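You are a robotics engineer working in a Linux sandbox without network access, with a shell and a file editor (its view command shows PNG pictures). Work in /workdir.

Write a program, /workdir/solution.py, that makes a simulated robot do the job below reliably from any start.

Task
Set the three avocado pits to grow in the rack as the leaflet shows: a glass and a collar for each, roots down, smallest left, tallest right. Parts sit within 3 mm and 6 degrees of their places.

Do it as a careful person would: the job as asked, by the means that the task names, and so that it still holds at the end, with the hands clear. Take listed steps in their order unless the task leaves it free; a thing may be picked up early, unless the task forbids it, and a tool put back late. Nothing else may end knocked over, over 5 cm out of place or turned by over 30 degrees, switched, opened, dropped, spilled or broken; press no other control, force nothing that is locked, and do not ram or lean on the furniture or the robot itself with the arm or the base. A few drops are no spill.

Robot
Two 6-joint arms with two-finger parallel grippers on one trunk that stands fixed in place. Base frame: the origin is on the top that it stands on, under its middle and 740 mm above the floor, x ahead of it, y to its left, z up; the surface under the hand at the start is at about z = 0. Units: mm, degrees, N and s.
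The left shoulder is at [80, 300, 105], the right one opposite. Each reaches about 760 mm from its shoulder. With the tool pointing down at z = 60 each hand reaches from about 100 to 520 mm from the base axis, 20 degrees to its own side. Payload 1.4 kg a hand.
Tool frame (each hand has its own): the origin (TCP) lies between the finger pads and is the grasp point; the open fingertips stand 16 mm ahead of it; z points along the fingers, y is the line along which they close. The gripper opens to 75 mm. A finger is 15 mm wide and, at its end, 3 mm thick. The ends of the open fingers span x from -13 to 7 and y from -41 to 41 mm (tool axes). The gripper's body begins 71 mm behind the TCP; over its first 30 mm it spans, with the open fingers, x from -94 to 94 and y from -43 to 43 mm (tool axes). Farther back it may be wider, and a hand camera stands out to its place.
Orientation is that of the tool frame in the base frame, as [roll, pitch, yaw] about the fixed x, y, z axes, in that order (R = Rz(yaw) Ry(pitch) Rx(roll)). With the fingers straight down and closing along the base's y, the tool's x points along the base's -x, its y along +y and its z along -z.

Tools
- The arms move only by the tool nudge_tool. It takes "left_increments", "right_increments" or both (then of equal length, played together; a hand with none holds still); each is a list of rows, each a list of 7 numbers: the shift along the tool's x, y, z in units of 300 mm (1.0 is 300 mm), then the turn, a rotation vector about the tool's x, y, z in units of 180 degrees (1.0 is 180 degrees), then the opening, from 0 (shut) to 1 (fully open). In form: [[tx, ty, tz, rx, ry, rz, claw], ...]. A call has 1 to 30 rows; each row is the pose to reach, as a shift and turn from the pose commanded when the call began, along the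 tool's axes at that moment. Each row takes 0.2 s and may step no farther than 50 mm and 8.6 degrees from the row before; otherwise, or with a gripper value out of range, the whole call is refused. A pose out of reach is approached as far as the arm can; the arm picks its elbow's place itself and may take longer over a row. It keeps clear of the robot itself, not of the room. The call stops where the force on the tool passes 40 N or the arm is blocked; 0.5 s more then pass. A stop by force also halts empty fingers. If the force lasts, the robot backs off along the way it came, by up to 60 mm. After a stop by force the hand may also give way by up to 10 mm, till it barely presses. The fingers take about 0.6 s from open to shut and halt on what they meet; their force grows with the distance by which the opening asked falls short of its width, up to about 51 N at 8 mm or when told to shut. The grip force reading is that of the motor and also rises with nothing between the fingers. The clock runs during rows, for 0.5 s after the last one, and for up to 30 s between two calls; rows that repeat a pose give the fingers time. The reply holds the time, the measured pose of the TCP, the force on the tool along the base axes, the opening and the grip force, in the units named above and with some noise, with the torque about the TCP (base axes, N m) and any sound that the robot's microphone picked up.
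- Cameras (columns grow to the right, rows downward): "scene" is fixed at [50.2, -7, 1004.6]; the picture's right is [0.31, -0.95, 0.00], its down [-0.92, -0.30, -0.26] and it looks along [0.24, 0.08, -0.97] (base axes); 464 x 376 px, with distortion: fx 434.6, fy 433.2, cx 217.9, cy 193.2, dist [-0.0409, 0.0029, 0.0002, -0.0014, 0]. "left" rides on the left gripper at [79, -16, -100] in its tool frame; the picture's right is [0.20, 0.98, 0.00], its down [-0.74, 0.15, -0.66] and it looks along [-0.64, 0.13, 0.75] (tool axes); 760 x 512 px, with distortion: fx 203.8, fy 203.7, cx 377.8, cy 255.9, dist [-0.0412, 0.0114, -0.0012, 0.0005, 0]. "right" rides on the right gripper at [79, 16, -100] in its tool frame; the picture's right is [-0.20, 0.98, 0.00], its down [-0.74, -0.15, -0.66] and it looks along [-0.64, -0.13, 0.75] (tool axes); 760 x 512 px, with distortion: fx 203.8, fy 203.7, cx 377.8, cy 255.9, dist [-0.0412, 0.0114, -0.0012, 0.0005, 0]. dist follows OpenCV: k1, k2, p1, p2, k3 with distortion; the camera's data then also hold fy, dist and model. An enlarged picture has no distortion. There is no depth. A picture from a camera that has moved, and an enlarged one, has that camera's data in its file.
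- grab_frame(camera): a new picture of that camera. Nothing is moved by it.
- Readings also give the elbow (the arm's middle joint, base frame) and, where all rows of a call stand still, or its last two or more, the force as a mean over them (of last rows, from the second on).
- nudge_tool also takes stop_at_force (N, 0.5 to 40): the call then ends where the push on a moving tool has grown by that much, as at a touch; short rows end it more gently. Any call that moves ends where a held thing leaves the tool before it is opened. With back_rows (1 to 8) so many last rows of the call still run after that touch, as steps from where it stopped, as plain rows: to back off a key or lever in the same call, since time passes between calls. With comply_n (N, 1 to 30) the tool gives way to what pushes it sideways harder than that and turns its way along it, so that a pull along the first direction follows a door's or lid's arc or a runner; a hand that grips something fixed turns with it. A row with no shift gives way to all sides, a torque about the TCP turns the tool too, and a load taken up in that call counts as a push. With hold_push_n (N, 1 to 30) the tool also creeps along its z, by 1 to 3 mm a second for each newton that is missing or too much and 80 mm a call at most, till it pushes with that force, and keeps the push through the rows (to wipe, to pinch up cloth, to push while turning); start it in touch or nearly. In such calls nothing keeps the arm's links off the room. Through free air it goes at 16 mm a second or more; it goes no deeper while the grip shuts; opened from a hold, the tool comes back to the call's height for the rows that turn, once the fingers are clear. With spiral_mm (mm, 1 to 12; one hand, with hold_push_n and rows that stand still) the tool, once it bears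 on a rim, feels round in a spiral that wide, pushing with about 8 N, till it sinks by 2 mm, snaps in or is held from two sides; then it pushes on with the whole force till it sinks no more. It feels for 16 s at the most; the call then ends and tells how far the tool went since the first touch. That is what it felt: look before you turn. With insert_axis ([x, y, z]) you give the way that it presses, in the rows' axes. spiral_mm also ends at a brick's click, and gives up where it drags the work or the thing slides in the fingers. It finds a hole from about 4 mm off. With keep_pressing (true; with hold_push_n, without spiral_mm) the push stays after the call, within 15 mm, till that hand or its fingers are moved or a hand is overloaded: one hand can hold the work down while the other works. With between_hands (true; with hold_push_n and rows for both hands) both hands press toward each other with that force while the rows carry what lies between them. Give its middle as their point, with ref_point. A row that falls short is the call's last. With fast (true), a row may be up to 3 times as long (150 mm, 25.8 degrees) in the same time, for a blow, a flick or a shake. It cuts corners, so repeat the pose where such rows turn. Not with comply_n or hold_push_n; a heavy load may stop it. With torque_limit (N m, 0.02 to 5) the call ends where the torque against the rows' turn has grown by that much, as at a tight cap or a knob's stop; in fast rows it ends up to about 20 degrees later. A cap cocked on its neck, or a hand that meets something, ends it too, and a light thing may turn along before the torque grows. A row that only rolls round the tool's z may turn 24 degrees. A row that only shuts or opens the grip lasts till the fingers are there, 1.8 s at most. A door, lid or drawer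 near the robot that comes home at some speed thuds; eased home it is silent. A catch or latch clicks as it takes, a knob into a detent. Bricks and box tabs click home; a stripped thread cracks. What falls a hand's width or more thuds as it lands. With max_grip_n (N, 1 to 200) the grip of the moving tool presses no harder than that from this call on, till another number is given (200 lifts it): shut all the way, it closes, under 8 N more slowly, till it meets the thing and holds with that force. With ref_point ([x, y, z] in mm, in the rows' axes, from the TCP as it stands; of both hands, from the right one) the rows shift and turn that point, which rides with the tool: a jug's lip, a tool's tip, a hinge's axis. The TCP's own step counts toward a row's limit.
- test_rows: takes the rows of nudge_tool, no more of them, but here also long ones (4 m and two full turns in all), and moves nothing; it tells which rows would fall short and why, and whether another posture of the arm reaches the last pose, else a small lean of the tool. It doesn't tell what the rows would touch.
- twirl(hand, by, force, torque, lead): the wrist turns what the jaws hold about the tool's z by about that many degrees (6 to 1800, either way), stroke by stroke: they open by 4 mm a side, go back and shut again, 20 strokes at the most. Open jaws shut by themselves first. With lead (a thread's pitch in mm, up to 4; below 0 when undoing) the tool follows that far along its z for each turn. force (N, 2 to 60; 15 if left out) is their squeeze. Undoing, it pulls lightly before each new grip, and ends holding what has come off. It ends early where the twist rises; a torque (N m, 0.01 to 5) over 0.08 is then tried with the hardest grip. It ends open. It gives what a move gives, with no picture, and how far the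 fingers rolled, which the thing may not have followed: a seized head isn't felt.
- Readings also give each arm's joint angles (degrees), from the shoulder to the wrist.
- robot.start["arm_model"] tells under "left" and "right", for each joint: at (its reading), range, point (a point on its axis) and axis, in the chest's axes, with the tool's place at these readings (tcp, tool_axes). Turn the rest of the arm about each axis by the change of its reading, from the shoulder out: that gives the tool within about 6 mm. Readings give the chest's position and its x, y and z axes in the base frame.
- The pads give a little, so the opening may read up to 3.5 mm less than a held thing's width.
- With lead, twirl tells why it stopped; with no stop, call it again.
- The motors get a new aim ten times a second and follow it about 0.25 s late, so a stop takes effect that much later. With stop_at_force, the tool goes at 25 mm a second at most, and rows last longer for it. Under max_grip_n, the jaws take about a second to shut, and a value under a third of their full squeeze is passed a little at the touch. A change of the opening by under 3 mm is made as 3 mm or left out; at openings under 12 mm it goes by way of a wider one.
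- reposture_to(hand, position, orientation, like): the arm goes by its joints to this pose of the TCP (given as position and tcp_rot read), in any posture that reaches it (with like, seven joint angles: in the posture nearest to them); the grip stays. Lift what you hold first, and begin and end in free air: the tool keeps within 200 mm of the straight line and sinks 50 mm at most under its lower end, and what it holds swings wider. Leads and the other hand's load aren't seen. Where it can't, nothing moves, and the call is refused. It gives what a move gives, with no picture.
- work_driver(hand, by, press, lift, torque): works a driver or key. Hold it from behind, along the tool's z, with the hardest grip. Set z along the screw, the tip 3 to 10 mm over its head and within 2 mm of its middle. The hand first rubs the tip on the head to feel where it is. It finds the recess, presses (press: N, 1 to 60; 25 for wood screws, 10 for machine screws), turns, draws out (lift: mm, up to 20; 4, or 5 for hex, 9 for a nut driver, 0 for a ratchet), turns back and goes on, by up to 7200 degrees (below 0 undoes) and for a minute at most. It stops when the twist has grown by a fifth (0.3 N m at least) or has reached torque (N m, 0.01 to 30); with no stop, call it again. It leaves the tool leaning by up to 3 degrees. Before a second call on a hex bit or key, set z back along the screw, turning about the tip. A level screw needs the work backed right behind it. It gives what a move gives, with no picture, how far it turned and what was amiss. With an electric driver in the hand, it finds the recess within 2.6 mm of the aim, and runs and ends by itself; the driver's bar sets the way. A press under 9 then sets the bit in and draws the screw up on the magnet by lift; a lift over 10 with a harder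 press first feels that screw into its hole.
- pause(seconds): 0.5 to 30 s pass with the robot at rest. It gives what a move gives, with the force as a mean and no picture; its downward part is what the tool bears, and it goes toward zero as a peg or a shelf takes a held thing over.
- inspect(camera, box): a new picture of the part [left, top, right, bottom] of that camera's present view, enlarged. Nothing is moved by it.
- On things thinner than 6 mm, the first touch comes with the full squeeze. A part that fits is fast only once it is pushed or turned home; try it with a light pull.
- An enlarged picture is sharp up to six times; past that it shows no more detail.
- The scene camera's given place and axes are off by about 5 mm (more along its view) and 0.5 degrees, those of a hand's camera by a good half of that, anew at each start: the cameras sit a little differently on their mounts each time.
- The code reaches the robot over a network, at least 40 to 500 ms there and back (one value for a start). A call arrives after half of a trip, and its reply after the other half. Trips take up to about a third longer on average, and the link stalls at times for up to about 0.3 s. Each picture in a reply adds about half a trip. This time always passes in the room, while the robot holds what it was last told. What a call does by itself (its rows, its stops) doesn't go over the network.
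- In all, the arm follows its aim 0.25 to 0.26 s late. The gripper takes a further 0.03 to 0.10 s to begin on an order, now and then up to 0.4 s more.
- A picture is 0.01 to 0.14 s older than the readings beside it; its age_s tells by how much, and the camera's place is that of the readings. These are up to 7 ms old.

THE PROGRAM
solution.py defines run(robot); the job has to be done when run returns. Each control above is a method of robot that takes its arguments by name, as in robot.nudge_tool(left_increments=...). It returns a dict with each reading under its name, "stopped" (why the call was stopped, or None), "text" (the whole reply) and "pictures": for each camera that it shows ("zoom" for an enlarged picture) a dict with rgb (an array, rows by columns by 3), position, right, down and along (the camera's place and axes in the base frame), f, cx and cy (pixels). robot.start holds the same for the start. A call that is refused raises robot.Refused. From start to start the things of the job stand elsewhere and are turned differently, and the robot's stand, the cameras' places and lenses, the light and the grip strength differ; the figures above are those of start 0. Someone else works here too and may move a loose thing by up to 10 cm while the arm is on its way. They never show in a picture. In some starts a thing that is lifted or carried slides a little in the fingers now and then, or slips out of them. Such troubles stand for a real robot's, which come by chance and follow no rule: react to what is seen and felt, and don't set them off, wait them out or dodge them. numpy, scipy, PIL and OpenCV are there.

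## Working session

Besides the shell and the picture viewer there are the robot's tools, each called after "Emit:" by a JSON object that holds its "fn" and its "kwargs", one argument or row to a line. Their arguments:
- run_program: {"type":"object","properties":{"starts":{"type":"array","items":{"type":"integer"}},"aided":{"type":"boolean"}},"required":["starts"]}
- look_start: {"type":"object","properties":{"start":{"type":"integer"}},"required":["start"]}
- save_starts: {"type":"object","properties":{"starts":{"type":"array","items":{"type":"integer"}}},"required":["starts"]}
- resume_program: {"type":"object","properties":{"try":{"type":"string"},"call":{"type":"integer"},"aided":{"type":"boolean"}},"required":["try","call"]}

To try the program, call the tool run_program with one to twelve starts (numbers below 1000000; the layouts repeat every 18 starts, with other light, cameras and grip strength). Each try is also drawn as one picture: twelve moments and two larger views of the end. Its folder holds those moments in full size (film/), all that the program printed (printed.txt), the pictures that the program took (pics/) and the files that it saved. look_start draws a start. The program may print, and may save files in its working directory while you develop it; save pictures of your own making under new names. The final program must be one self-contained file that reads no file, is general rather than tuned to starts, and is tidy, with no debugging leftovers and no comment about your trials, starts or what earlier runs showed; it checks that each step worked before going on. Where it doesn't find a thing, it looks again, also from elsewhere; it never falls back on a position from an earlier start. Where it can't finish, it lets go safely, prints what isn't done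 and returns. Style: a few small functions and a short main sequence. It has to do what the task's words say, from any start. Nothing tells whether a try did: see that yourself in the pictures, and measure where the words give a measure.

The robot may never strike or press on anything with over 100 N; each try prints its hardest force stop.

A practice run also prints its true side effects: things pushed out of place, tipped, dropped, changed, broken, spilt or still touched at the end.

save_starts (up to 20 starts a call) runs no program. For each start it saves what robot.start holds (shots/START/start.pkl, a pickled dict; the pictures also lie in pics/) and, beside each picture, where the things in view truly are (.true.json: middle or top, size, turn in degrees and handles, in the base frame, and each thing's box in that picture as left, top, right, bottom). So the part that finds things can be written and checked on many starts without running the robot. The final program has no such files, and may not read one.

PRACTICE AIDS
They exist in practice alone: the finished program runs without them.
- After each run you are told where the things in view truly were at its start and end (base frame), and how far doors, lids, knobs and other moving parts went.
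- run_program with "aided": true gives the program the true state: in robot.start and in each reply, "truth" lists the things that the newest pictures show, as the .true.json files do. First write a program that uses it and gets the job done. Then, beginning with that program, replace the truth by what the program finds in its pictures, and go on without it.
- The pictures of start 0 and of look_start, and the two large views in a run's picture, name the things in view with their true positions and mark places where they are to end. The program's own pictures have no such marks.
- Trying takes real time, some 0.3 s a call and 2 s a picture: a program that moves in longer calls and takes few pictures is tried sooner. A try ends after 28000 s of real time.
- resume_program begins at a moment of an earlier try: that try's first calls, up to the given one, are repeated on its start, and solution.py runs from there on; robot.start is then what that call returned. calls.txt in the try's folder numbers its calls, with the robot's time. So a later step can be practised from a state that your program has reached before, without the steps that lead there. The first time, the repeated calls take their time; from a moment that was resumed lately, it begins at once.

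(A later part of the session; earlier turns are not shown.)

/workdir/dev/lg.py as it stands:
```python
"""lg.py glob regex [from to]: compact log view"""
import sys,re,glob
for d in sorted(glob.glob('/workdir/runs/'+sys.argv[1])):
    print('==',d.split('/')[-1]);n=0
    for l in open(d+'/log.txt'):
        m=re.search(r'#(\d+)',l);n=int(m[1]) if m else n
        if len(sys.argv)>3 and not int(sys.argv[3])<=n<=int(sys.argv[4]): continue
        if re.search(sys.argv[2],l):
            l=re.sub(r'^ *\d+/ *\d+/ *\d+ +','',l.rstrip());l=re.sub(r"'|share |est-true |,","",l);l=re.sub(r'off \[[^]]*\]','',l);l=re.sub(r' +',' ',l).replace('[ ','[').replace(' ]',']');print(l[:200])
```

```bash
cd /workdir && cat src/60_look.py src/70_find.py
```

```text
# ---------------------------------------------------------------------- looking

def meets(thing, points, rays):
    pose = thing.pose()
    return ray_hits(thing.shape.distance, moved(inverse(pose), points),
                    unit(rays) @ pose[:3, :3], length(rays))


def hidden_from(cell, eye, points, but=None, arms=None):
    """Which points an arm or a thing keeps an eye from seeing."""
    rays = eye - points
    hidden = ray_hits(trunk_distance, points, unit(rays), 0.8 * length(rays))
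    for thing in cell.things(but):
        if thing.shape.colour != GLASS or (but and but.shape.colour != SEED):
            hidden |= meets(thing, points, rays)
    for arm, joints in arms or [(arm, arm.joints) for arm in cell.arms]:
        centres, radii = arm.balls(joints, arm.felt_gap)
        apart = length(centres - eye)
        along = np.clip(unit(-rays) @ (centres - eye).T, 0, length(rays)[:, None])
        misses = length(eye - along[..., None] * unit(rays)[:, None] - centres)
        hidden |= ((misses < radii + 3) & (apart > radii + 25)).any(1)
    return hidden


def hidden_in(cell, camera, but=None):
    """Tests points in a camera's frame: are they hidden, and is a brown thing behind them?"""
    pose = camera.pose()

    def test(seen):
        points, backed = moved(pose, seen), np.zeros(len(seen), bool)
        for thing in cell.things(but):
            if thing.shape.colour in (WOOD, CLAY, SEED):
                backed |= meets(thing, points, 400 * unit(points - pose[:3, 3]))
        return hidden_from(cell, pose[:3, 3], points, but), backed
    return test


def outline_points(thing):
    return moved(thing.pose(), thing.shape.edges.points[::7])


def close_picture(cell, camera, points, margin):
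    """An enlarged picture of these points with so many mm around them, if they show."""
    view, seen = camera.view, moved(inverse(camera.pose()), points)
    seen = seen[view.contains(view.project(seen))]
    if not len(seen):
        return None
    pixels = view.project(seen)
    half = np.ptp(pixels, axis=0) / 2 + margin * view.focal / np.median(seen[:, Z])
    half = view.size * np.clip(np.max(half / view.size), 1 / 12, 1 / 2)
    middle = np.clip((pixels.min(0) + pixels.max(0)) / 2, half, view.size - half)
    box = np.rint(np.r_[middle - half, middle + half]).astype(int).tolist()
    return Picture(cell.robot.inspect(camera=camera.name, box=box)["pictures"]["zoom"], camera)


def observe(cell, picture, thing):
    """Correct the estimate by how a thing shows; tells whether its outline was found.

    The answer is None where too little of the thing is in sight.
    """
    if not picture:
        return None
    camera, estimate = picture.camera, cell.estimate
    block = np.union1d(camera.blocks(), thing.blocks())

    def seen_pose():
        return inverse(camera.pose()) @ thing.pose()

    hidden = hidden_in(cell, camera, thing)
    jacobian = estimate.jacobian(seen_pose, block)
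    expected = 2 * estimate.spread_of(jacobian) + np.diag(spread(1, 0.5) ** 2)
    slack = jacobian[:, thing.block] * thing.freedom
    fit = fit_outline(picture, thing.shape, seen_pose(), expected, hidden)
    for size in (1, 6):
        if fit.count and fit.share < 0.85:
            prior = expected + size * slack @ slack.T
            looser = fit_outline(picture, thing.shape, seen_pose(), prior, hidden)
            fit = looser if looser.share > fit.share + 0.05 + 12 / fit.count else fit
    found = bool(fit.share > (0.78 if thing is cell.rack else 0.62))
    if found:
        measured = seen_pose() @ from_twist(fit.offset)
        noise = fit.noise + np.diag(spread(0.1, 0.1) ** 2)
        if estimate.surprise(jacobian, fit.offset, noise) > 25:
            estimate.loosen(thing.block, thing.freedom / 2)
            if camera.carrier:
                estimate.loosen(camera.carrier.play, 2 * Arm.PLAY)
        noise *= max(1, estimate.surprise(jacobian, fit.offset, noise) / 12)
        estimate.update(seen_pose, block, measured, noise)
    return found if fit.count else None


def look(cell, camera, things, margin=15):
    """Observe these things in one enlarged picture; tells for each whether it was seen."""
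    picture = close_picture(cell, camera, np.vstack([outline_points(t) for t in things]), margin)
    return [observe(cell, picture, thing) for thing in things]


def cameras_of(cell):
    return [arm.camera for arm in cell.arms] + [cell.scene]


def look_all_round(cell, things):
    """Look with every camera; tells for each thing whether most that could saw it."""
    answers = zip(*[look(cell, camera, things) for camera in cameras_of(cell)])
    return [seen.count(True) >= seen.count(False) if set(seen) != {None} else None
            for seen in answers]


def keep_track(cell):
    """Make sure that nothing on the table has been moved."""
    things = [thing for thing in cell.things(but=cell.leaflet) if not thing.carrier]
    for thing, seen in zip(things, look(cell, cell.scene, things)):
        if not seen and look_all_round(cell, [thing]) == [False]:
            cell.lose(thing)
            raise Setback(f"the {thing.name} isn't where it was")


def go_and_face(cell, arm, points, eye, keep_off=()):
    """Bring an arm's camera near this eye point if it can, with a free sight of these points.

    keep_off lists postures that the other arm is going to take.
    """
    other = cell.other(arm)
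    low, high = (-70, -50, 35, -75, 30, -100), (90, 60, 160, 80, 150, 100)
    postures = np.vstack([arm.joints, cell.random.uniform(low, high, (30000, 6))])
    cameras = arm.links(postures)[-1] @ arm.camera.local
    aimed = unit(moved(inverse(cameras), [points.mean(0)])[:, 0]) @ (0, -0.4, 0.92) > 0.95
    postures, eyes = postures[aimed], cameras[aimed, :3, 3]
    room = clearances(cell, arm, postures, arm.felt_gap).min(-1)
    centres, radii = arm.balls(postures, arm.felt_gap)
    for joints in keep_off:
        apart = ball_distance(centres, *other.balls(joints, FULL_GAP)) - radii
        room = np.fmin(room, apart.min(-1) - 20)
    way = length(postures - arm.joints)
    costs = length(eyes - eye) + 0.4 * way + 40 * (way > 0)
    free = np.flatnonzero((room > 35) & (joint_margin(postures) > 5))
    nearest = sorted(free, key=costs.item)[:40]
    for index in nearest:
        arms = [(arm, postures[index]), (other, other.joints)]
        costs[index] += 600 * hidden_from(cell, eyes[index], points, arms=arms).mean()
    for index in sorted(nearest, key=costs.item)[:4]:
        with suppress(Blocked):
            if way[index]:
                travel(cell, arm, postures[index])
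            return


# ---------------------------------------------------------------------- finding

TABLE = np.mgrid[20:720:6, -750:750:6, 0:1].reshape(3, -1).T.astype(float)
RAISED, LOOKOUT = np.array([(0, -10, 85, 72, 90, 0), (0, -15, 80, 82, 60, 80)])
ON_TABLE = np.array([4, 4, 0.3, 0.5, 0.5, 5])


def mask_known(cell, picture):
    """Which pixels show neither an arm nor a thing that has been found."""
    mask, eye = np.ones(picture.rgb.shape[:2], np.float32), inverse(picture.pose)
    for thing in cell.things(but=cell.leaflet):
        seen = moved(eye, outline_points(thing))
        if np.all(seen[:, Z] > 0):
            hull = cv2.convexHull(picture.project(seen).astype(np.int32))
            cv2.fillConvexPoly(mask, hull, 0)
    for centres, radii in picture.arm_balls:
        for centre, radius in zip(moved(eye, centres), radii):
            if centre[Z] > radius + 25:
                size = int(radius * picture.focal[0] / centre[Z])
                cv2.circle(mask, picture.project(centre).astype(int).tolist(), size, 0, -1)
    return cv2.erode(mask, np.ones((5, 5)))


def likeness(picture, colour):
    """How well each pixel has this hue and about this strength of colour, from 0 to 1."""
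    tint = chroma(cv2.blur(picture.rgb, (3, 3))) @ (1, 1j) / complex(*colour[:2])
    return (passes(np.abs(tint) / 0.35) * (1 - passes(np.abs(tint) / 2))
            * (1 - passes(np.abs(np.angle(tint)) / (0.6 if colour == GLASS else 0.22))))


def marks(shape):
    """Some points just within a shape's edges, and as many just outside them."""
    edges = shape.edges
    chosen = np.flatnonzero((edges.colours == shape.colour).all(1))
    chosen = np.random.default_rng(0).permutation(chosen)[:100]
    outward = unit(edges.normals[chosen].sum(1))
    return np.vstack([edges.points[chosen] + step * outward for step in (-4, 8)])


def likely_poses(cell, pictures, shape):
    """For each spot where the pictures agree on the shape's colour, its best rests there."""
    layers = [np.dstack([likeness(picture, shape.colour), np.ones(picture.size[::-1])])
              * mask_known(cell, picture)[..., None] for picture in pictures]

    def coloured(points):
        total = 0
        for picture, layer in zip(pictures, layers):
            pixels = picture.project(moved(inverse(picture.pose), points)).astype(np.float32)
            total += cv2.remap(layer, pixels, None, cv2.INTER_NEAREST).mean(1)
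        return total[:, 0] / (total[:, 1] + 0.2)

    points, scores = marks(shape), np.zeros((len(shape.rests), len(TABLE)))
    for score, rest in zip(scores, shape.rests):
        inside, outside = np.split(moved(rest, points), 2)
        likely = coloured(TABLE[:, None] + inside[:6]) > 0.3
        if likely.any():
            score[likely] = (coloured(TABLE[likely, None] + inside)
                             - coloured(TABLE[likely, None] + outside))
        if tilt(rest) > tilt(shape.rests[0]) + 45:
            score *= 0.75
    if cell.leaflet.known:
        scores[:, cell.leaflet.distance(TABLE) < 0] = 0
    while scores.max() > 0.15:
        near = length(TABLE - TABLE[scores.max(0).argmax()]) < 36
        yield [shift(TABLE[np.argmax(score * near)]) @ shape.rests[index]
               for index in np.argsort(-scores[:, near].max(1))
               if (score := scores[index])[near].max() > 0.8 * scores.max()]
        scores[:, near] = 0


def best_cameras(cell, points):
    """The two cameras that have the nearest, steepest and freest sight of these points."""
    def merit(camera):
        eye, seen = camera.pose()[:3, 3], moved(inverse(camera.pose()), points)
        shown = camera.view.contains(camera.view.project(seen)) & ~hidden_from(cell, eye, points)
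        return shown.mean() ** 3 * camera.view.focal[0] * eye[Z] / length(seen.mean(0)) ** 2
    return sorted(cameras_of(cell), key=merit)[:0:-1]


def evidence_for(cell, picture, shape, pose):
    """How many more pieces of outline speak for a shape near this pose than against it."""
    camera, axes = picture.camera, np.kron(np.eye(2), pose[:3, :3])
    jacobian = cell.estimate.jacobian(lambda: inverse(camera.pose()) @ pose, camera.blocks())
    prior = cell.estimate.spread_of(jacobian) + axes.T * (1.5 * ON_TABLE) ** 2 @ axes
    fit = fit_outline(picture, shape, inverse(camera.pose()) @ pose, prior, hidden_in(cell, camera))
    return fit.count * (fit.share - 2 * (1 - fit.share))


def identify(cell, things, poses, carrier=None):
    """Look closely at a spot, and put there the one of these things that fits, if one does."""
    points = moved(np.array(poses), things[-1].shape.edges.points[::40]).reshape(-1, 3)
    pictures = [picture for camera in best_cameras(cell, points[::len(poses)])
                if (picture := close_picture(cell, camera, points, 30))]
    guesses = list(product({thing.name: thing for thing in things}.values(), poses))
    evidence = [sum(evidence_for(cell, picture, thing.shape, pose) for picture in pictures)
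                for thing, pose in guesses]
    if max(evidence) > 40:
        thing, pose = guesses[np.argmax(evidence)]
        thing.put(pose, ON_TABLE, carrier)
        if any([observe(cell, picture, thing) for picture in pictures]):
            cell.extent = np.maximum(cell.extent, (outline_points(thing) @ BEARINGS.T).max(0))
        else:
            thing.forget()


def find(cell, pictures, colour):
    """Seek the lost things of a colour on the table, and then in their places in the rack."""
    def lost():
        return [thing for thing in cell.lost() if thing.shape.colour == colour]
    for poses in islice(likely_poses(cell, pictures, lost()[0].shape), len(lost()) + 2):
        if lost():
            identify(cell, lost(), poses)
    if cell.heading is not None and cell.rack.known:
        for step in cell.open_steps():
            if lost() and cell.parts[step].shape.colour == colour:
                identify(cell, lost(), [cell.place(step)], cell.rack)


def overview(cell, camera):
    """A wide picture, with the camera's place checked against the rack."""
    if cell.rack.known and look(cell, camera, [cell.rack], 50) == [False]:
        keep_track(cell)
    picture = Picture(cell.robot.grab_frame(camera=camera.name)["pictures"][camera.name], camera)
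    picture.arm_balls = [arm.balls(arm.joints, arm.felt_gap) for arm in cell.arms]
    return picture


def first_look(cell):
    """Raise both hands, and find the rack and the leaflet."""
    for swing in (0, -20, 20):
        for arm in cell.arms:
            follow(cell, arm, np.array([arm.joints, RAISED, (swing, *LOOKOUT[1:])]), 30)
        if not cell.rack.known:
            find(cell, [overview(cell, camera) for camera in cameras_of(cell)], WOOD)
        if cell.rack.known:
            pictures = [overview(cell, camera) for camera in cameras_of(cell)]
            for poses in likely_poses(cell, pictures, cell.leaflet.shape):
                cell.leaflet.put(poses[0], ON_TABLE)
                return
    raise Setback("the rack and its leaflet aren't to be seen")


def search(cell):
    """Look over the table, from ever other places, until all things are found."""
    pictures = []
    for scatter in (10, 60, 100, 100, 140):
        for arm in cell.arms:
            target = cell.lost()[0].last_seen
            if target is None:
                target = cell.rack.pose()[:3, 3] + (0, 170 * arm.side, 0)
            target = target + cell.random.normal(0, scatter, 3) * (1, 1, 0)
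            eye = 0.8 * target + 0.2 * arm.foot[:3, 3] + cell.random.normal((0, 0, 380), scatter)
            go_and_face(cell, arm, target + around(150, 20)[::4], eye)
        pictures += [overview(cell, camera) for camera in cameras_of(cell)]
        for colour in (WOOD, SEED, CLAY, GLASS):
            wanted = any(thing.shape.colour == colour for thing in cell.lost())
            if wanted and (cell.rack.known or colour == WOOD):
                find(cell, pictures[-6:], colour)
                keep_heading(cell)
        if not cell.lost():
            return
    raise Setback(f"the {cell.lost()[0].name} isn't to be seen")


def keep_heading(cell):
    """The rack's outline is the same both ways round; turn its frame to the known heading."""
    if cell.heading is not None and cell.rack.known and cell.heading @ cell.rack.pose()[:3, X] < 0:
        cell.rack.local = cell.rack.local @ turn(Z, 180)


def lettering(cell, picture, side):
    """Above zero if the rack's base is much more streaked under the holes than between them."""
    x, z = np.meshgrid(np.arange(-126, 126, 0.5), np.arange(7, 15))
    points = moved(cell.rack.pose(), np.stack([x, np.full(x.shape, 45 * side), z], -1))
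    seen = moved(inverse(picture.camera.pose()), points)
    strip = np.log(picture.sample(picture.project(seen)).sum(-1) + 1)
    streaks = np.mean((ndimage.gaussian_filter(strip, 1)
                       - ndimage.gaussian_filter(strip, (1, 6))) ** 2, 0)
    covered, _ = hidden_in(cell, picture.camera)(seen[4])
    shown = picture.contains(picture.project(seen[4])) & ~covered
    off_hole = np.abs((x[0] + HOLE_PITCH / 2) % HOLE_PITCH - HOLE_PITCH / 2)
    under, between = shown & (off_hole < 22), shown & (off_hole > 33)
    if under.sum() < 80 or between.sum() < 25:
        return 0
    return np.log(np.median(streaks[under]) / np.median(streaks[between])) - 0.9


def read_side(cell, side):
    """Look at one long side of the rack; tells how much it looks lettered."""
    strip = moved(cell.rack.pose(), [(x, 47 * side, 11) for x in range(-120, 121, 20)])
    eye = moved(cell.rack.pose(), [(0, 220 * side, 200)])[0] + cell.random.normal(0, 20, 3)
    arm = min(cell.arms, key=lambda arm: length(arm.reading_at(RAISED)[:3, 3] - eye))
    go_and_face(cell, arm, strip, eye)
    picture = close_picture(cell, arm.camera, outline_points(cell.rack), 25)
    return lettering(cell, picture, side) if observe(cell, picture, cell.rack) else 0


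def find_heading(cell):
    """Left and right are as seen from the rack's labelled side."""
    evidence = 0
    for _ in range(3):
        evidence += read_side(cell, -1) - read_side(cell, 1)
        if abs(evidence) > 1:
            cell.heading = np.sign(evidence) * cell.rack.pose()[:3, X]
            keep_heading(cell)
            return
        keep_track(cell)
    raise Setback("the rack's labels aren't to be seen")


def find_all(cell):
    if not cell.leaflet.known:
        first_look(cell)
    if cell.lost():
        search(cell)
    if cell.heading is None:
        find_heading(cell)
    keep_track(cell)
```

```bash
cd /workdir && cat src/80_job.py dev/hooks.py
```

```text
# --------------------------------------------------------------- choosing grips

AZIMUTHS = turn(Z, np.arange(0, 360, 10))
STANDOFF, HOVER, LIFT = 65, 30, 60

# grip: the tool pose in the part's frame. rest: where it is put down on its way, if it is.
Plan = namedtuple("Plan", "cost arm part grip rest", defaults=[None])


def stance_costs(cell, arm, part, tools, gap):
    """How tight it is to pass through all these tool poses; inf where it can't be done.

    Till the part is in the fingers, something is kept in reserve.
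    """
    joints = arm.solve(np.array(tools))
    margin, reserve = joint_margin(joints).min(0), 0 if arm.held else 3
    able, costs = margin > 1 + 2 * reserve, np.full(margin.shape, np.inf)
    room = clearances(cell, arm, joints[:, able], gap, part).min(0)
    tightness = np.exp(-room / 10).sum(-1) + 40 / margin[able] + (joints[0, able, 0] / 45) ** 2
    costs[able] = np.where(room.min(-1) > reserve - 3, tightness, np.inf)
    return costs


def taking_gap(part):
    return min(part.kind.width + 22, FULL_GAP)


def leaving_gap(part):
    return part.kind.width + 14


def backed_off(tool):
    return slide(Z, 15) @ tool @ slide(Z, -55)


def picking_costs(cell, arm, part, tools):
    passed = [tools @ slide(Z, -short) for short in (0, STANDOFF / 2, STANDOFF)]
    return stance_costs(cell, arm, part, passed + [slide(Z, LIFT) @ tools], taking_gap(part))


def placing_costs(cell, arm, part, tools):
    passed = [slide(Z, height) @ tools for height in (part.kind.drop + 1, part.kind.depth + HOVER)]
    return stance_costs(cell, arm, part, passed + [backed_off(tools)], leaving_gap(part))


def cheapest(plans):
    return min(plans, key=lambda plan: plan.cost)


def plan_move(cell, part, start, end):
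    """The best way to take a part from one pose to another, turned any way about its axis.

    After setbacks, chance has a say, so that other ways get tried.
    """
    plans = []
    for arm in cell.arms:
        grips = AZIMUTHS[:, None] @ part.kind.grips
        picking = picking_costs(cell, arm, part, start @ grips)
        placing = placing_costs(cell, arm, part, end @ grips)
        costs = picking.min(0) + placing.min(0) + 0.7 * np.arange(len(part.kind.grips))
        costs += cell.random.uniform(0, 2 * cell.setbacks, len(costs))
        best = np.argmin(costs)
        plans.append(Plan(costs[best], arm, part, grips[np.argmin(picking[:, best]), best]))
    return cheapest(plans)


def free_rests(cell, part):
    """Poses, in random order, in which a part can be left clear of the other things."""
    within = (TABLE @ BEARINGS.T < cell.extent - 25).all(1)
    rests = part.shape.rests if part.shape.colour == SEED else part.shape.rests[:1]
    for spot in cell.random.permutation(TABLE[within]):
        pose = shift(spot) @ cell.random.choice(rests)
        centres = moved(pose, part.shape.balls[:, :3])
        if all(thing.distance(centres).min() > 45 for thing in cell.things(part)):
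            yield pose


def plan_relay(cell, part, rest, place):
    there = plan_move(cell, part, grip_frame(part), rest)
    return there._replace(cost=there.cost + plan_move(cell, part, rest, place).cost, rest=rest)


def grip_frame(part):
    """The frame for a part's grips; a pit in its collar is taken level, just over the rim."""
    if part.carrier and part.kind.drop:
        return shift(part.pose()[:3, 3] + (0, 0, part.kind.drop + 2))
    return part.pose()


def plan_step(cell, step):
    """How to bring a part to its place or, failing that, to where it can be retaken."""
    kind, place = cell.parts[step].kind, cell.place(step)
    parts = [part for part in cell.parts if part.kind is kind and part not in cell.placed.values()]
    parts = [part for part in parts if part.carrier] or parts
    plan = cheapest(plan_move(cell, part, grip_frame(part), place) for part in parts)
    if plan.cost == np.inf:
        plan = cheapest([plan] + [plan_relay(cell, part, rest, place) for part in parts
                                  for rest in islice(free_rests(cell, part), 30)])
    if plan.cost == np.inf:
        cell.lose(plan.part)
        raise Setback(f"no grip takes the {kind.name} to its place")
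    return plan


# ---------------------------------------------------------- picking and placing

IN_HAND, SEATED = np.array([2, 1, 2, 3, 4, 3]), spread(1, 3)


def pick(cell, arm, part, grip):
    """Look, close in, look again, grip the part and lift it."""
    park(cell, cell.other(arm))
    arm.gap = taking_gap(part)
    travel(cell, arm, arm.solve(grip_frame(part) @ grip @ slide(Z, -STANDOFF)))
    keep_track(cell)
    for short, tolerance in ((35, 3), (6, 1.5)):
        if not (look(cell, arm.camera, [part])[0] or look_all_round(cell, [part])[0]):
            cell.lose(part)
            raise Setback(f"the {part.name} isn't where it was")
        settle(cell, arm, grip_frame(part) @ grip @ slide(Z, -short), tolerance)
    settle(cell, arm, grip_frame(part) @ grip, 1)
    set_fingers(cell, arm, 0, max_grip_n=part.kind.force)
    lift = part.kind.depth + HOVER if part.carrier else LIFT
    off_centre = (inverse(arm.pose()) @ grip_frame(part) @ grip)[Y, 3]
    part.put(shift(-off_centre * arm.pose()[:3, Y]) @ part.pose(), IN_HAND, arm)
    arm.held = part
    check_hold(cell, arm)
    glide(cell, arm, slide(Z, lift) @ arm.pose())
    check_hold(cell, arm)
    look_all_round(cell, [part])


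def check_hold(cell, arm):
    part = arm.held
    if part and abs(arm.felt_gap - part.kind.width + 1) > 6:
        arm.held = None
        cell.lose(part)
        raise Setback(f"the {part.name} isn't in the fingers")


def tool_for(arm, pose, height=0):
    """The tool pose that brings the held part so high over this pose."""
    return slide(Z, height) @ pose @ inverse(arm.held.pose()) @ arm.pose()


def held_costs(cell, arm, pose):
    """How tight it is to bring the held part to this pose, for each turn about its axis."""
    return placing_costs(cell, arm, arm.held, tool_for(arm, pose @ AZIMUTHS, 2))


def carry_over(cell, arm, pose):
    """Carry the held part over a pose; tells how it is turned about its axis there."""
    costs = held_costs(cell, arm, pose)
    if costs.min() == np.inf:
        raise Blocked(f"the {arm.held.name} can't be placed as it is held")
    azimuth = AZIMUTHS[np.argmin(costs)]
    travel(cell, arm, arm.solve(tool_for(arm, pose @ azimuth, arm.held.kind.depth + HOVER)))
    check_hold(cell, arm)
    return azimuth


def watch_from_side(cell, arm, seated):
    """Bring the other arm's camera to where it sees across the fingers that place a part."""
    other, part = cell.other(arm), arm.held
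    points = moved(slide(Z, -HOVER) @ part.pose(), part.shape.balls[:, :3])
    across = unit(seated[:3, Y] * (1, 1, 0))
    across *= np.sign(across @ (other.foot - seated)[:3, 3])
    eye = points.mean(0) + 250 * across + (0, 0, 100)
    go_and_face(cell, other, points, eye, arm.solve(np.array([seated, backed_off(seated)])))


def put_in(cell, arm, step):
    """Carry the held part over its place, line it up by sight, lower it and let it go."""
    part, kind = arm.held, arm.held.kind
    under = cell.placed[step - 3] if kind.drop else cell.rack
    azimuth = carry_over(cell, arm, cell.place(step))

    def seat():
        pose = cell.place(step)
        if kind.drop:
            pose[:2, 3] = moved(under.pose(), [(0, 0, 15)])[0, :2]
        return pose @ azimuth

    def line_up(height, tolerance, reach):
        """Hold the part so high over its seat, truest at this reach below its origin."""
        check_hold(cell, arm)
        if not all(look_all_round(cell, [under, part])):
            keep_track(cell)
            raise Setback(f"the {part.name} and the {under.name} don't show as expected")
        point = moved(inverse(arm.pose()) @ part.pose(), [(0, 0, -reach)])[0]
        settle(cell, arm, tool_for(arm, seat(), height), (tolerance, tolerance, 1.5), point)

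    watch_from_side(cell, arm, tool_for(arm, seat()))
    if under is not cell.rack:
        look_all_round(cell, [cell.rack])
    line_up(kind.depth + 8, 1.5, 0)
    if kind.drop:
        line_up(kind.depth + 3, 1.2, kind.depth)
        lower(cell, arm, tool_for(arm, seat(), kind.drop + 5))
        line_up(kind.drop, 0.4, 0)
    else:
        line_up(kind.depth + 3, 0.5, 0)
        lower(cell, arm, tool_for(arm, seat(), -2))
    let_go(cell, arm, seat(), SEATED, cell.rack)


def put_down(cell, arm, rest):
    """Leave the held part on the table."""
    rest = rest @ carry_over(cell, arm, rest)
    look_all_round(cell, [arm.held])
    lower(cell, arm, tool_for(arm, rest, -1))
    let_go(cell, arm, rest, ON_TABLE)


def lower(cell, arm, tool):
    """Go down slowly, and come back up if something is in the way."""
    start = arm.pose()
    way = twist_between(start, tool)
    shares = np.linspace(0, 1, min(int(length(way) / 4), 28) + 2)[1:]
    line = start @ from_twist(np.outer(shares, way))
    send(cell, arm, arm.reading_at(arm.solve(line)), stop_at_force=18)
    check_hold(cell, arm)
    if arm.pose()[Z, 3] - tool[Z, 3] > 7:
        glide(cell, arm, slide(Z, HOVER) @ start)
        raise Setback(f"the {arm.held.name} doesn't go in")


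def let_go(cell, arm, pose, freedom, carrier=None):
    part, arm.held = arm.held, None
    part.put(pose, freedom, carrier)
    set_fingers(cell, arm, leaving_gap(part))
    glide(cell, arm, backed_off(arm.pose()))


def sits_in_place(cell, part, step):
    """Whether a part is seen to sit in its place; in doubt, look from elsewhere."""
    points = moved(cell.place(step), part.shape.balls[:, :3]) + (0, 0, 30)
    for arm in (None, *cell.arms):
        if arm:
            towards = unit((arm.foot - cell.place(step))[:3, 3] * (1, 1, 0))
            go_and_face(cell, arm, points, points.mean(0) + 200 * towards + (0, 0, 80))
        seen = look_all_round(cell, [cell.rack, part])[1]
        error = inverse(cell.place(step)) @ part.pose()
        if seen and length(error[:3, 3]) < 2.3 and tilt(error) < 4.5:
            return True
    if not seen:
        cell.lose(part)
    return False


# ---------------------------------------------------------------------- the job

def bring_part(cell, step):
    """Bring a part to this step's place and tell which, or bring one a stage nearer."""
    for arm in cell.arms:
        if arm.held:
            park(cell, cell.other(arm))
            part = arm.held
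            break
    else:
        _, arm, part, grip, rest = plan_step(cell, step)
        pick(cell, arm, part, grip)
        if rest is not None:
            put_down(cell, arm, rest)
            return None
    put_in(cell, arm, step)
    return part


def do_step(cell, step):
    there = [part for part in cell.parts if part.kind is cell.parts[step].kind
             and length((part.pose() - cell.place(step))[:3, 3]) < 2.3 and tilt(part.pose()) < 4.5]
    part = there[0] if there else bring_part(cell, step)
    if part:
        if not sits_in_place(cell, part, step):
            raise Setback(f"the {part.name} doesn't sit in its place")
        cell.placed[step], cell.setbacks = part, 0


def empty_hand(cell, arm):
    """Leave what the hand holds on the table, open it and raise it."""
    with suppress(Setback):
        check_hold(cell, arm)
    if arm.held and not cell.lost():
        rests = islice(free_rests(cell, arm.held), 60)
        put_down(cell, arm, min(rests, key=lambda rest: held_costs(cell, arm, rest).min()))
    if not arm.held and not arm.gap:
        set_fingers(cell, arm, FULL_GAP)
    for _ in range(int((165 - arm.pose()[Z, 3]) / 30)):
        glide(cell, arm, slide(Z, 30) @ arm.pose())


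def withdraw(cell):
    """Leave both hands empty and parked, as far as that can be done."""
    for _, action, arm in product(range(2), (empty_hand, park), cell.arms):
        with suppress(Setback):
            action(cell, arm)


def run(robot):
    cell = Cell(robot)
    for _ in range(50):
        try:
            find_all(cell)
            do_step(cell, cell.open_steps()[0])
        except Setback as setback:
            print(f"Setback: {setback}.")
            cell.setbacks += 1
            withdraw(cell)
        if not cell.open_steps() or cell.setbacks > 6:
            break
    withdraw(cell)
    missing = [cell.parts[step].name for step in cell.open_steps()]
    print("Not in place: " + ", ".join(missing) if missing else "All parts are in place.")
# ---- development hooks
import pickle as _pk, time as _time, os as _os, traceback as _tb, sys as _sys
np.set_printoptions(precision=1, suppress=True, linewidth=170)
_LOG = open('log.txt', 'w'); _N = [0]; _TRUTH = {}; _T0 = _time.time(); _CELL = []; _SIM = [0]
_os.makedirs('ov', exist_ok=True); _os.makedirs('st', exist_ok=True)
def log(*a): print('%4.0f/%3.0f/%4.0f' % (_time.time() - _T0, _time.process_time(), _SIM[0]), *a, file=_LOG, flush=True)
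def _state(cell):
    names = {id(t): i for i, t in enumerate(_all(cell) + cell.arms)}
    return dict(e=cell.estimate.errors.copy(), c=cell.estimate.covariance.astype(np.float32), extent=cell.extent, placed={k: cell.parts.index(p) for k, p in cell.placed.items()}, heading=cell.heading,
                things=[(t.local, t.freedom, names.get(id(t.carrier))) for t in _all(cell)],
                arms=[(a.reading, a.joints, a.felt_gap, a.gap, names.get(id(a.held))) for a in cell.arms])
def _all(cell): return [cell.scene, cell.arms[0].camera, cell.arms[1].camera, cell.rack, cell.leaflet] + cell.parts
class _Robot:
    def __init__(s, r):
        s.r = r; s.start = r.start; s.Refused = r.Refused; s.truth = r.start.get('truth')
        _pk.dump(r.start, open('st/start.pkl', 'wb'))
    def __getattr__(s, name):
        def call(**kw):
            reply = getattr(s.r, name)(**kw); _N[0] += 1
            if reply.get('time_s'): _SIM[0] = reply['time_s']
            if reply.get('pictures'):
                s.truth = reply.get('truth')
                data = dict(list(reply['pictures'].values())[0]); data.pop('rgb')
                _pk.dump(dict(state=_state(_CELL[0]), data=data, cam=kw['camera'], truth=s.truth), open('st/%03d.pkl' % _N[0], 'wb'))
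            else:
                odd = {k: v for k, v in reply.items() if v is not None and 'joints allow' not in k and not k.startswith(('left_', 'right_', 'chest', 'text', 'time_s', 'pictures', 'truth'))}
                if odd: log('   #%d' % _N[0], odd)
            return reply
        return call
_Cell = Cell
def Cell(robot):
    _CELL.append(_Cell(_Robot(robot))); return _CELL[0]
_send = send
def send(cell, arm, readings, **o):
    r = _send(cell, arm, readings, **o)
    log('  #%d' % _N[0], arm.name[0], _sys._getframe(2).f_code.co_name, len(readings), 'at', arm.pose()[:3, 3], 'err', (arm.reading - readings[-1])[:3, 3], 'F', arm.force, 'gap', arm.felt_gap, o or '')
    return r
_fit = fit_outline; _FITS = []
def fit_outline(picture, shape, pose, prior, hidden):
    f = _fit(picture, shape, pose, prior, hidden); _FITS.append((f, pose, hidden)); return f
_observe = observe
def truth_of(cell, thing):
    c = moved(thing.pose(), [(0, 0, {'glass': 45, 'collar': 12, 'rack': 41, 'split pit': -12.6, 'budding pit': -9.6, 'leafy pit': 6.7}[thing.name])])[0]
    ts = [t for t in cell.robot.truth or [] if thing.name.split()[0] in t['name']]
    if not ts: return ''
    t = min(ts, key=lambda t: length(t['centre'] - c))
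    return 'est-true %s tilt %.1f/%s' % (c - t['centre'], tilt(thing.pose()), t['tilt'])
def observe(cell, picture, thing):
    if not picture: return None
    _FITS.clear(); share = _observe(cell, picture, thing)
    f, pose, hidden = max(_FITS, key=lambda t: t[0].share)
    log('   #%d' % _N[0], picture.camera.name[0], thing.name + (str(cell.parts.index(thing)) if thing in cell.parts else ''), 'share', ['%.2f' % t[0].share for t in _FITS], 'n', f.count, 'off', f.offset, truth_of(cell, thing))
    if not hasattr(picture, 'ov'): picture.ov = np.clip(picture.rgb, 0, 255).astype(np.uint8)[..., ::-1].copy(); picture.n = _N[0]
    if f.count:
        pose = pose @ from_twist(f.offset); e = visible_edges(thing.shape, pose, picture, hidden)
        for p in picture.project(moved(pose, e.points)): cv2.circle(picture.ov, tuple(np.rint(p).astype(int)), 1, (255, 0, 0) if share else (0, 0, 255), -1)
    cv2.imwrite('ov/%03d_%s.jpg' % (picture.n, picture.camera.name[0]), picture.ov)
    return share
def _sb(s, *a):
    Exception.__init__(s, *a); log('SETBACK #%d' % _N[0], *a); _pk.dump(dict(state=_state(_CELL[0])), open('st/%03d_setback.pkl' % _N[0], 'wb'))
Setback.__init__ = _sb
_lettering = lettering
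def lettering(cell, picture, side):
    r = _lettering(cell, picture, side); log('LETTER #%d' % _N[0], side, '%.2f' % r); return r
_identify = identify; _evidence = evidence_for; _EV = []
def evidence_for(*a): _EV.append(_evidence(*a)); return _EV[-1]
def identify(cell, things, poses, carrier=None):
    _EV.clear(); _identify(cell, things, poses, carrier); got = [t for t in things if t.known]
    ev = np.reshape(_EV, (len({t.name for t in things}), len(poses), -1)).sum(-1).max(1)
    log('IDENT #%d' % _N[0], poses[0][:2, 3], len(poses), ev.round(), got[0].name + ' tilt %.0f' % tilt(got[0].pose()) if got else 'rejected ' + things[0].name)
_do_step = do_step
def do_step(cell, step):
    P = cell.rack.pose(); log('STEP #%d' % _N[0], step, 'rack', P[:2, 3], round(np.degrees(np.arctan2(P[1, 0], P[0, 0])), 1)); _do_step(cell, step)
_pick = pick
def pick(cell, arm, part, grip):
    log('PICK #%d' % _N[0], arm.name, part.name, 'lean %.0f' % np.degrees(np.arctan2(-grip[2, 0], -grip[2, 2])), part.pose()[:3, 3]); _pick(cell, arm, part, grip)
_sits = sits_in_place
def sits_in_place(cell, part, step):
    r = _sits(cell, part, step)
    if part.known: e = inverse(cell.place(step)) @ part.pose(); log('CHECK #%d' % _N[0], part.name, r, e[:3, 3], truth_of(cell, part) or 'tilt %.1f' % tilt(e))
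    return r
_run = run
def run(robot):
    try: _run(robot)
    except Exception: log('CRASH', _tb.format_exc())
    if robot.start.get('truth') is not None:
        ts = {}
        for c in ('scene', 'left', 'right'): ts.update({(t['name'], tuple(t['centre'])): t for t in robot.grab_frame(camera=c)['truth']})
        log('END', [(t['name'][:5], t['tilt']) for t in ts.values() if t['centre'][2] > 60 and 'leaflet' not in t['name']])
```

Emit:
{"fn": "run_program", "kwargs": {
  "starts": [17,1,5,3],
  "aided": true
}}

```text
start 17: the program ran to its end; ended at 201 s after 422 calls; force stops 0; side effects: none; picture: runs/014_start17/film.png
truly, at the start (base frame, mm): sprouting rack middle [287.0, -28.0, 41.0], turned -86.0 degrees; tall glass middle [398.0, 63.0, 45.0], turned -11.0 degrees; pit collar middle [140.0, 36.0, 12.0], turned -158.0 degrees; tall glass middle [327.0, 206.0, 45.0], turned 164.0 degrees; pit collar middle [163.0, 178.0, 12.0], turned -65.0 degrees; tall glass middle [418.0, 251.0, 45.0], turned -157.0 degrees; pit collar middle [298.0, 286.0, 12.0], turned -102.0 degrees; split avocado pit middle [249.0, -216.0, 17.0], turned -8.0 degrees; budding avocado pit middle [158.0, -217.0, 17.0], turned -8.0 degrees; leafy avocado pit middle [357.0, -270.0, 17.0], turned 41.0 degrees; cup lid middle [382.0, 370.0, 11.0], turned -90.0 degrees; red cup middle [292.0, 374.0, 23.0], turned -90.0 degrees; purple cup middle [382.0, 463.0, 23.0], turned -90.0 degrees; white cup middle [292.0, 463.0, 23.0], turned -90.0 degrees; cup lid middle [202.0, 366.0, 11.0], turned -90.0 degrees; yellow cup middle [382.0, 552.0, 23.0], turned -90.0 degrees
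truly, at the end (base frame, mm): sprouting rack middle [287.0, -28.0, 41.0], turned -86.0 degrees; tall glass middle [398.0, 63.0, 45.0], turned -11.0 degrees; pit collar middle [140.0, 36.0, 12.0], turned -158.0 degrees; tall glass middle [327.0, 206.0, 45.0], turned 164.0 degrees; tall glass middle [418.0, 251.0, 45.0], turned -157.0 degrees; pit collar middle [298.0, 286.0, 12.0], turned -102.0 degrees; split avocado pit middle [249.0, -216.0, 17.0], turned -8.0 degrees; budding avocado pit middle [158.0, -217.0, 17.0], turned -8.0 degrees; leafy avocado pit middle [357.0, -270.0, 17.0], turned 41.0 degrees; red cup middle [292.0, 374.0, 23.0], turned -90.0 degrees; cup lid middle [382.0, 370.0, 11.0], turned -90.0 degrees; cup lid middle [202.0, 366.0, 11.0], turned -90.0 degrees; white cup middle [292.0, 463.0, 23.0], turned -90.0 degrees; cup lid middle [202.0, 459.0, 11.0], turned -90.0 degrees; pit nursery leaflet middle [575.0, -21.0, 133.0], turned -85.0 degrees
Setback: the collar isn't where it was.
Setback: the collar isn't to be seen.
Setback: the collar isn't to be seen.
Setback: the collar isn't to be seen.
Setback: the collar isn't to be seen.
Setback: the collar isn't to be seen.
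Setback: the collar isn't to be seen.
Not in place: glass, glass, glass, collar, collar, collar, split pit, budding pit, leafy pit

start 1: the program ran to its end; ended at 307 s after 452 calls; force stops 0; side effects: none; picture: runs/014_start1/film.png
truly, at the start (base frame, mm): sprouting rack middle [266.0, -173.0, 41.0], turned 164.0 degrees; tall glass middle [292.0, 34.0, 45.0], turned -26.0 degrees; pit collar middle [195.0, -28.0, 12.0], turned -8.0 degrees; tall glass middle [434.0, -49.0, 45.0], turned 59.0 degrees; pit collar middle [339.0, 144.0, 12.0], turned -95.0 degrees; tall glass middle [524.0, 66.0, 45.0], turned -102.0 degrees; pit collar middle [419.0, 50.0, 12.0], turned 16.0 degrees; split avocado pit middle [328.0, -347.0, 17.0], turned -13.0 degrees; budding avocado pit middle [244.0, -427.0, 17.0], turned 21.0 degrees; leafy avocado pit middle [436.0, -388.0, 17.0], turned 41.0 degrees; purple cup middle [432.0, 313.0, 23.0], turned -90.0 degrees; white cup middle [342.0, 313.0, 23.0], turned -90.0 degrees; red cup middle [342.0, 224.0, 23.0], turned -90.0 degrees; cup lid middle [432.0, 220.0, 11.0], turned -90.0 degrees; yellow cup middle [432.0, 402.0, 23.0], turned -90.0 degrees; green cup middle [342.0, 402.0, 23.0], turned -90.0 degrees
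truly, at the end (base frame, mm): sprouting rack middle [266.0, -173.0, 41.0], turned 164.0 degrees; tall glass middle [292.0, 34.0, 45.0], turned -26.0 degrees; pit collar middle [195.0, -28.0, 12.0], turned -8.0 degrees; tall glass middle [434.0, -49.0, 45.0], turned 59.0 degrees; pit collar middle [339.0, 144.0, 12.0], turned -95.0 degrees; tall glass middle [524.0, 66.0, 45.0], turned -102.0 degrees; pit collar middle [419.0, 50.0, 12.0], turned 16.0 degrees; split avocado pit middle [328.0, -347.0, 17.0], turned -13.0 degrees; budding avocado pit middle [244.0, -427.0, 17.0], turned 21.0 degrees; leafy avocado pit middle [436.0, -388.0, 17.0], turned 41.0 degrees; red cup middle [342.0, 224.0, 23.0], turned -90.0 degrees; cup lid middle [252.0, 216.0, 11.0], turned -90.0 degrees; white cup middle [342.0, 313.0, 23.0], turned -90.0 degrees; cup lid middle [432.0, 220.0, 11.0], turned -90.0 degrees; cup lid middle [252.0, 309.0, 11.0], turned -90.0 degrees; purple cup middle [432.0, 313.0, 23.0], turned -90.0 degrees
Setback: the budding pit isn't to be seen.
Setback: the budding pit isn't to be seen.
Setback: the budding pit isn't to be seen.
Setback: the budding pit isn't to be seen.
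Setback: the budding pit isn't to be seen.
Setback: the budding pit isn't to be seen.
Setback: the budding pit isn't to be seen.
Not in place: glass, glass, glass, collar, collar, collar, split pit, budding pit, leafy pit

start 5: the program ran to its end; ended at 334 s after 439 calls; force stops 0; side effects: none; picture: runs/014_start5/film.png
truly, at the start (base frame, mm): sprouting rack middle [307.0, -237.0, 41.0], turned -168.0 degrees; tall glass middle [314.0, -51.0, 45.0], turned -118.0 degrees; pit collar middle [221.0, -5.0, 12.0], turned -83.0 degrees; tall glass middle [404.0, 48.0, 45.0], turned -123.0 degrees; pit collar middle [209.0, 138.0, 12.0], turned 8.0 degrees; tall glass middle [491.0, 144.0, 45.0], turned 121.0 degrees; pit collar middle [315.0, 128.0, 12.0], turned 166.0 degrees; split avocado pit middle [297.0, -369.0, 17.0], turned 9.0 degrees; budding avocado pit middle [208.0, -387.0, 17.0], turned 0.0 degrees; leafy avocado pit middle [430.0, -456.0, 17.0], turned 29.0 degrees; purple cup middle [432.0, 313.0, 23.0], turned -90.0 degrees; white cup middle [342.0, 313.0, 23.0], turned -90.0 degrees; red cup middle [342.0, 224.0, 23.0], turned -90.0 degrees; cup lid middle [432.0, 220.0, 11.0], turned -90.0 degrees; yellow cup middle [432.0, 402.0, 23.0], turned -90.0 degrees; green cup middle [342.0, 402.0, 23.0], turned -90.0 degrees
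truly, at the end (base frame, mm): sprouting rack middle [307.0, -237.0, 41.0], turned -168.0 degrees; tall glass middle [314.0, -51.0, 45.0], turned -118.0 degrees; pit collar middle [221.0, -5.0, 12.0], turned -83.0 degrees; tall glass middle [404.0, 48.0, 45.0], turned -123.0 degrees; pit collar middle [209.0, 138.0, 12.0], turned 8.0 degrees; tall glass middle [491.0, 144.0, 45.0], turned 121.0 degrees; pit collar middle [315.0, 128.0, 12.0], turned 166.0 degrees; split avocado pit middle [297.0, -369.0, 17.0], turned 9.0 degrees; budding avocado pit middle [208.0, -387.0, 17.0], turned 0.0 degrees; leafy avocado pit middle [430.0, -456.0, 17.0], turned 29.0 degrees; red cup middle [342.0, 224.0, 23.0], turned -90.0 degrees; cup lid middle [252.0, 216.0, 11.0], turned -90.0 degrees; white cup middle [342.0, 313.0, 23.0], turned -90.0 degrees; cup lid middle [432.0, 220.0, 11.0], turned -90.0 degrees; cup lid middle [252.0, 309.0, 11.0], turned -90.0 degrees; purple cup middle [432.0, 313.0, 23.0], turned -90.0 degrees
Setback: the budding pit isn't to be seen.
Setback: the budding pit isn't to be seen.
Setback: the budding pit isn't to be seen.
Setback: the budding pit isn't to be seen.
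Setback: the budding pit isn't to be seen.
Setback: the budding pit isn't to be seen.
Setback: the budding pit isn't to be seen.
Not in place: glass, glass, glass, collar, collar, collar, split pit, budding pit, leafy pit

start 3: the program ran to its end; ended at 188 s after 392 calls; force stops 0; side effects: none; picture: runs/014_start3/film.png
truly, at the start (base frame, mm): sprouting rack middle [281.0, -113.0, 41.0], turned -149.0 degrees; tall glass middle [313.0, 103.0, 45.0], turned 25.0 degrees; pit collar middle [123.0, 45.0, 12.0], turned -176.0 degrees; tall glass middle [445.0, 63.0, 45.0], turned -103.0 degrees; pit collar middle [131.0, 157.0, 12.0], turned -80.0 degrees; tall glass middle [381.0, 34.0, 45.0], turned 8.0 degrees; pit collar middle [456.0, 161.0, 12.0], turned -150.0 degrees; split avocado pit middle [360.0, -332.0, 17.0], turned -2.0 degrees; budding avocado pit middle [255.0, -323.0, 17.0], turned 49.0 degrees; leafy avocado pit middle [455.0, -327.0, 17.0], turned 50.0 degrees; red cup middle [342.0, 274.0, 23.0], turned -90.0 degrees; cup lid middle [432.0, 270.0, 11.0], turned -90.0 degrees; purple cup middle [432.0, 363.0, 23.0], turned -90.0 degrees; white cup middle [342.0, 363.0, 23.0], turned -90.0 degrees; yellow cup middle [432.0, 452.0, 23.0], turned -90.0 degrees; cup lid middle [252.0, 266.0, 11.0], turned -90.0 degrees
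truly, at the end (base frame, mm): sprouting rack middle [281.0, -113.0, 41.0], turned -149.0 degrees; tall glass middle [313.0, 103.0, 45.0], turned 25.0 degrees; pit collar middle [123.0, 45.0, 12.0], turned -176.0 degrees; tall glass middle [445.0, 63.0, 45.0], turned -103.0 degrees; tall glass middle [381.0, 34.0, 45.0], turned 8.0 degrees; pit collar middle [456.0, 161.0, 12.0], turned -150.0 degrees; split avocado pit middle [360.0, -332.0, 17.0], turned -2.0 degrees; budding avocado pit middle [255.0, -323.0, 17.0], turned 49.0 degrees; leafy avocado pit middle [455.0, -327.0, 17.0], turned 50.0 degrees; red cup middle [342.0, 274.0, 23.0], turned -90.0 degrees; cup lid middle [252.0, 266.0, 11.0], turned -90.0 degrees; cup lid middle [432.0, 270.0, 11.0], turned -90.0 degrees; white cup middle [342.0, 363.0, 23.0], turned -90.0 degrees; cup lid middle [252.0, 359.0, 11.0], turned -90.0 degrees; purple cup middle [432.0, 363.0, 23.0], turned -90.0 degrees; green cup middle [342.0, 452.0, 23.0], turned -90.0 degrees
Setback: the collar isn't where it was.
Setback: the collar isn't to be seen.
Setback: the collar isn't to be seen.
Setback: the collar isn't to be seen.
Setback: the collar isn't to be seen.
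Setback: the collar isn't to be seen.
Setback: the collar isn't to be seen.
Not in place: glass, glass, glass, collar, collar, collar, split pit, budding pit, leafy pit
```

```bash
cd /workdir && python3 dev/lg.py '014*' 'IDENT|SETBACK|CRASH' 0 110 | cut -c1-150 | head -120
```

```text
== 014_start1
IDENT #7 [278. -186.] 1 [554.] rack tilt 0
IDENT #21 [446. -384.] 24 [146. 185. 224.] leafy pit tilt 90
IDENT #23 [338. -366.] 23 [81. 22.] split pit tilt 90
IDENT #25 [266. -450.] 22 [0.] rejected budding pit
IDENT #27 [170. -114.] 1 [-126.] rejected budding pit
IDENT #29 [602. -444.] 18 [0.] rejected budding pit
IDENT #31 [206. -36.] 1 [157.] collar tilt 1
IDENT #33 [428. 42.] 1 [161.] collar tilt 1
IDENT #35 [350. 138.] 1 [157.] collar tilt 0
IDENT #37 [530. 60.] 1 [366.] glass tilt 0
IDENT #39 [446. -54.] 1 [334.] glass tilt 0
IDENT #41 [302. 24.] 1 [247.] glass tilt 0
IDENT #49 [266. -450.] 21 [0.] rejected budding pit
IDENT #51 [176. -114.] 3 [-72.] rejected budding pit
IDENT #53 [602. -444.] 15 [0.] rejected budding pit
IDENT #61 [266. -450.] 20 [0.] rejected budding pit
IDENT #63 [176. -114.] 3 [-57.] rejected budding pit
IDENT #65 [602. -444.] 16 [0.] rejected budding pit
IDENT #73 [266. -450.] 20 [0.] rejected budding pit
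IDENT #75 [176. -114.] 3 [-84.] rejected budding pit
IDENT #77 [602. -444.] 16 [0.] rejected budding pit
IDENT #85 [266. -450.] 20 [0.] rejected budding pit
IDENT #87 [176. -114.] 2 [-76.] rejected budding pit
IDENT #89 [602. -444.] 16 [0.] rejected budding pit
SETBACK #89 the budding pit isnt to be seen
SETBACK #89 no free path for the left arm
SETBACK #89 no free path for the right arm
SETBACK #89 no free path for the left arm
SETBACK #89 no free path for the right arm
IDENT #97 [266. -450.] 21 [0.] rejected budding pit
IDENT #99 [176. -114.] 2 [-58.] rejected budding pit
IDENT #101 [602. -444.] 17 [0.] rejected budding pit
IDENT #109 [266. -450.] 20 [0.] rejected budding pit
== 014_start17
IDENT #7 [290. -18.] 2 [550.] rack tilt 0
IDENT #21 [248. -222.] 24 [155. 25. -53.] split pit tilt 90
IDENT #23 [164. -222.] 24 [164. 70.] budding pit tilt 90
IDENT #25 [368. -258.] 24 [114.] leafy pit tilt 90
IDENT #27 [146. 42.] 1 [140.] collar tilt 1
IDENT #29 [170. 180.] 1 [64.] collar tilt 1
IDENT #31 [308. 288.] 1 [39.] rejected collar
IDENT #32 [206. 636.] 1 [-134.] rejected collar
IDENT #34 [404. 72.] 1 [332.] glass tilt 0
IDENT #36 [422. 258.] 1 [188.] glass tilt 0
IDENT #44 [308. 288.] 1 [48.] collar tilt 0
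IDENT #58 [332. 210.] 3 [70.] glass tilt 0
SETBACK #89 the collar isnt where it was
SETBACK #89 no free path for the left arm
SETBACK #89 no free path for the left arm
IDENT #96 [285.6 54.2] 1 [-348.] rejected collar
IDENT #98 [291.2 -23.6] 1 [-364.] rejected collar
IDENT #100 [296.8 -101.4] 1 [-384.] rejected collar
IDENT #107 [285.5 54.2] 1 [-329.] rejected collar
IDENT #109 [291.2 -23.6] 1 [-364.] rejected collar
== 014_start3
IDENT #7 [290. -108.] 2 [659.] rack tilt 0
IDENT #21 [464. -318.] 24 [152. 200. 254.] leafy pit tilt 90
IDENT #23 [266. -324.] 13 [100. 141.] budding pit tilt 90
IDENT #25 [362. -342.] 23 [79.] split pit tilt 90
IDENT #27 [128. 48.] 1 [148.] collar tilt 1
IDENT #29 [140. 156.] 1 [57.] collar tilt 1
IDENT #31 [464. 162.] 1 [168.] collar tilt 1
IDENT #33 [452. 66.] 1 [316.] glass tilt 1
IDENT #35 [386. 36.] 1 [310.] glass tilt 0
IDENT #37 [320. 102.] 1 [244.] glass tilt 0
SETBACK #59 the collar isnt where it was
SETBACK #59 no free path for the left arm
SETBACK #59 no free path for the left arm
IDENT #66 [353.7 -71.] 1 [-385.] rejected collar
IDENT #68 [286.5 -110.7] 1 [-270.] rejected collar
IDENT #70 [219.3 -150.3] 1 [-394.] rejected collar
IDENT #77 [353.7 -71.] 1 [-380.] rejected collar
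IDENT #79 [286.5 -110.6] 1 [-267.] rejected collar
IDENT #81 [219.3 -150.3] 1 [-407.] rejected collar
IDENT #88 [353.7 -71.] 1 [-390.] rejected collar
IDENT #90 [286.5 -110.6] 1 [-270.] rejected collar
IDENT #92 [219.3 -150.3] 1 [-395.] rejected collar
IDENT #99 [353.6 -71.] 1 [-388.] rejected collar
IDENT #101 [286.5 -110.6] 1 [-261.] rejected collar
IDENT #103 [219.3 -150.3] 1 [-399.] rejected collar
IDENT #110 [353.6 -71.] 1 [-397.] rejected collar
== 014_start5
IDENT #7 [308. -246.] 1 [460.] rack tilt 0
IDENT #21 [434. -450.] 24 [87. 106. 132.] leafy pit tilt 90
IDENT #23 [302. -390.] 19 [0. 0.] rejected split pit
IDENT #25 [212. -402.] 23 [49. 47.] split pit tilt 90
IDENT #27 [410. -186.] 2 [-113.] rejected budding pit
IDENT #28 [272. 702.] 9 [-108.] rejected budding pit
IDENT #30 [314. 120.] 1 [134.] collar tilt 0
IDENT #32 [218. -12.] 1 [170.] collar tilt 1
IDENT #34 [206. 132.] 1 [118.] collar tilt 1
IDENT #36 [488. 138.] 1 [349.] glass tilt 0
IDENT #38 [404. 42.] 1 [324.] glass tilt 0
IDENT #40 [314. -54.] 1 [289.] glass tilt 0
IDENT #48 [302. -390.] 19 [0.] rejected budding pit
IDENT #50 [416. -186.] 4 [-87.] rejected budding pit
IDENT #52 [602. -432.] 18 [0.] rejected budding pit
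IDENT #60 [302. -390.] 19 [0.] rejected budding pit
IDENT #62 [416. -186.] 4 [-83.] rejected budding pit
IDENT #64 [608. -438.] 20 [0.] rejected budding pit
IDENT #72 [302. -390.] 19 [0.] rejected budding pit
IDENT #74 [416. -186.] 4 [-87.] rejected budding pit
IDENT #75 [236. 678.] 12 [-132.] rejected budding pit
IDENT #83 [302. -390.] 19 [0.] rejected budding pit
IDENT #85 [410. -186.] 3 [-96.] rejected budding pit
IDENT #86 [236. 678.] 11 [-135.] rejected budding pit
SETBACK #86 the budding pit isnt to be seen
SETBACK #86 no free path for the left arm
SETBACK #86 no free path for the right arm
SETBACK #86 no free path for the left arm
SETBACK #86 no free path for the right arm
IDENT #94 [302. -390.] 19 [0.] rejected budding pit
IDENT #96 [410. -186.] 4 [-74.] rejected budding pit
IDENT #98 [602. -432.] 19 [0.] rejected budding pit
IDENT #106 [302. -390.] 19 [0.] rejected budding pit
IDENT #108 [410. -186.] 2 [-71.] rejected budding pit
IDENT #110 [602. -432.] 19 [0.] rejected budding pit
```

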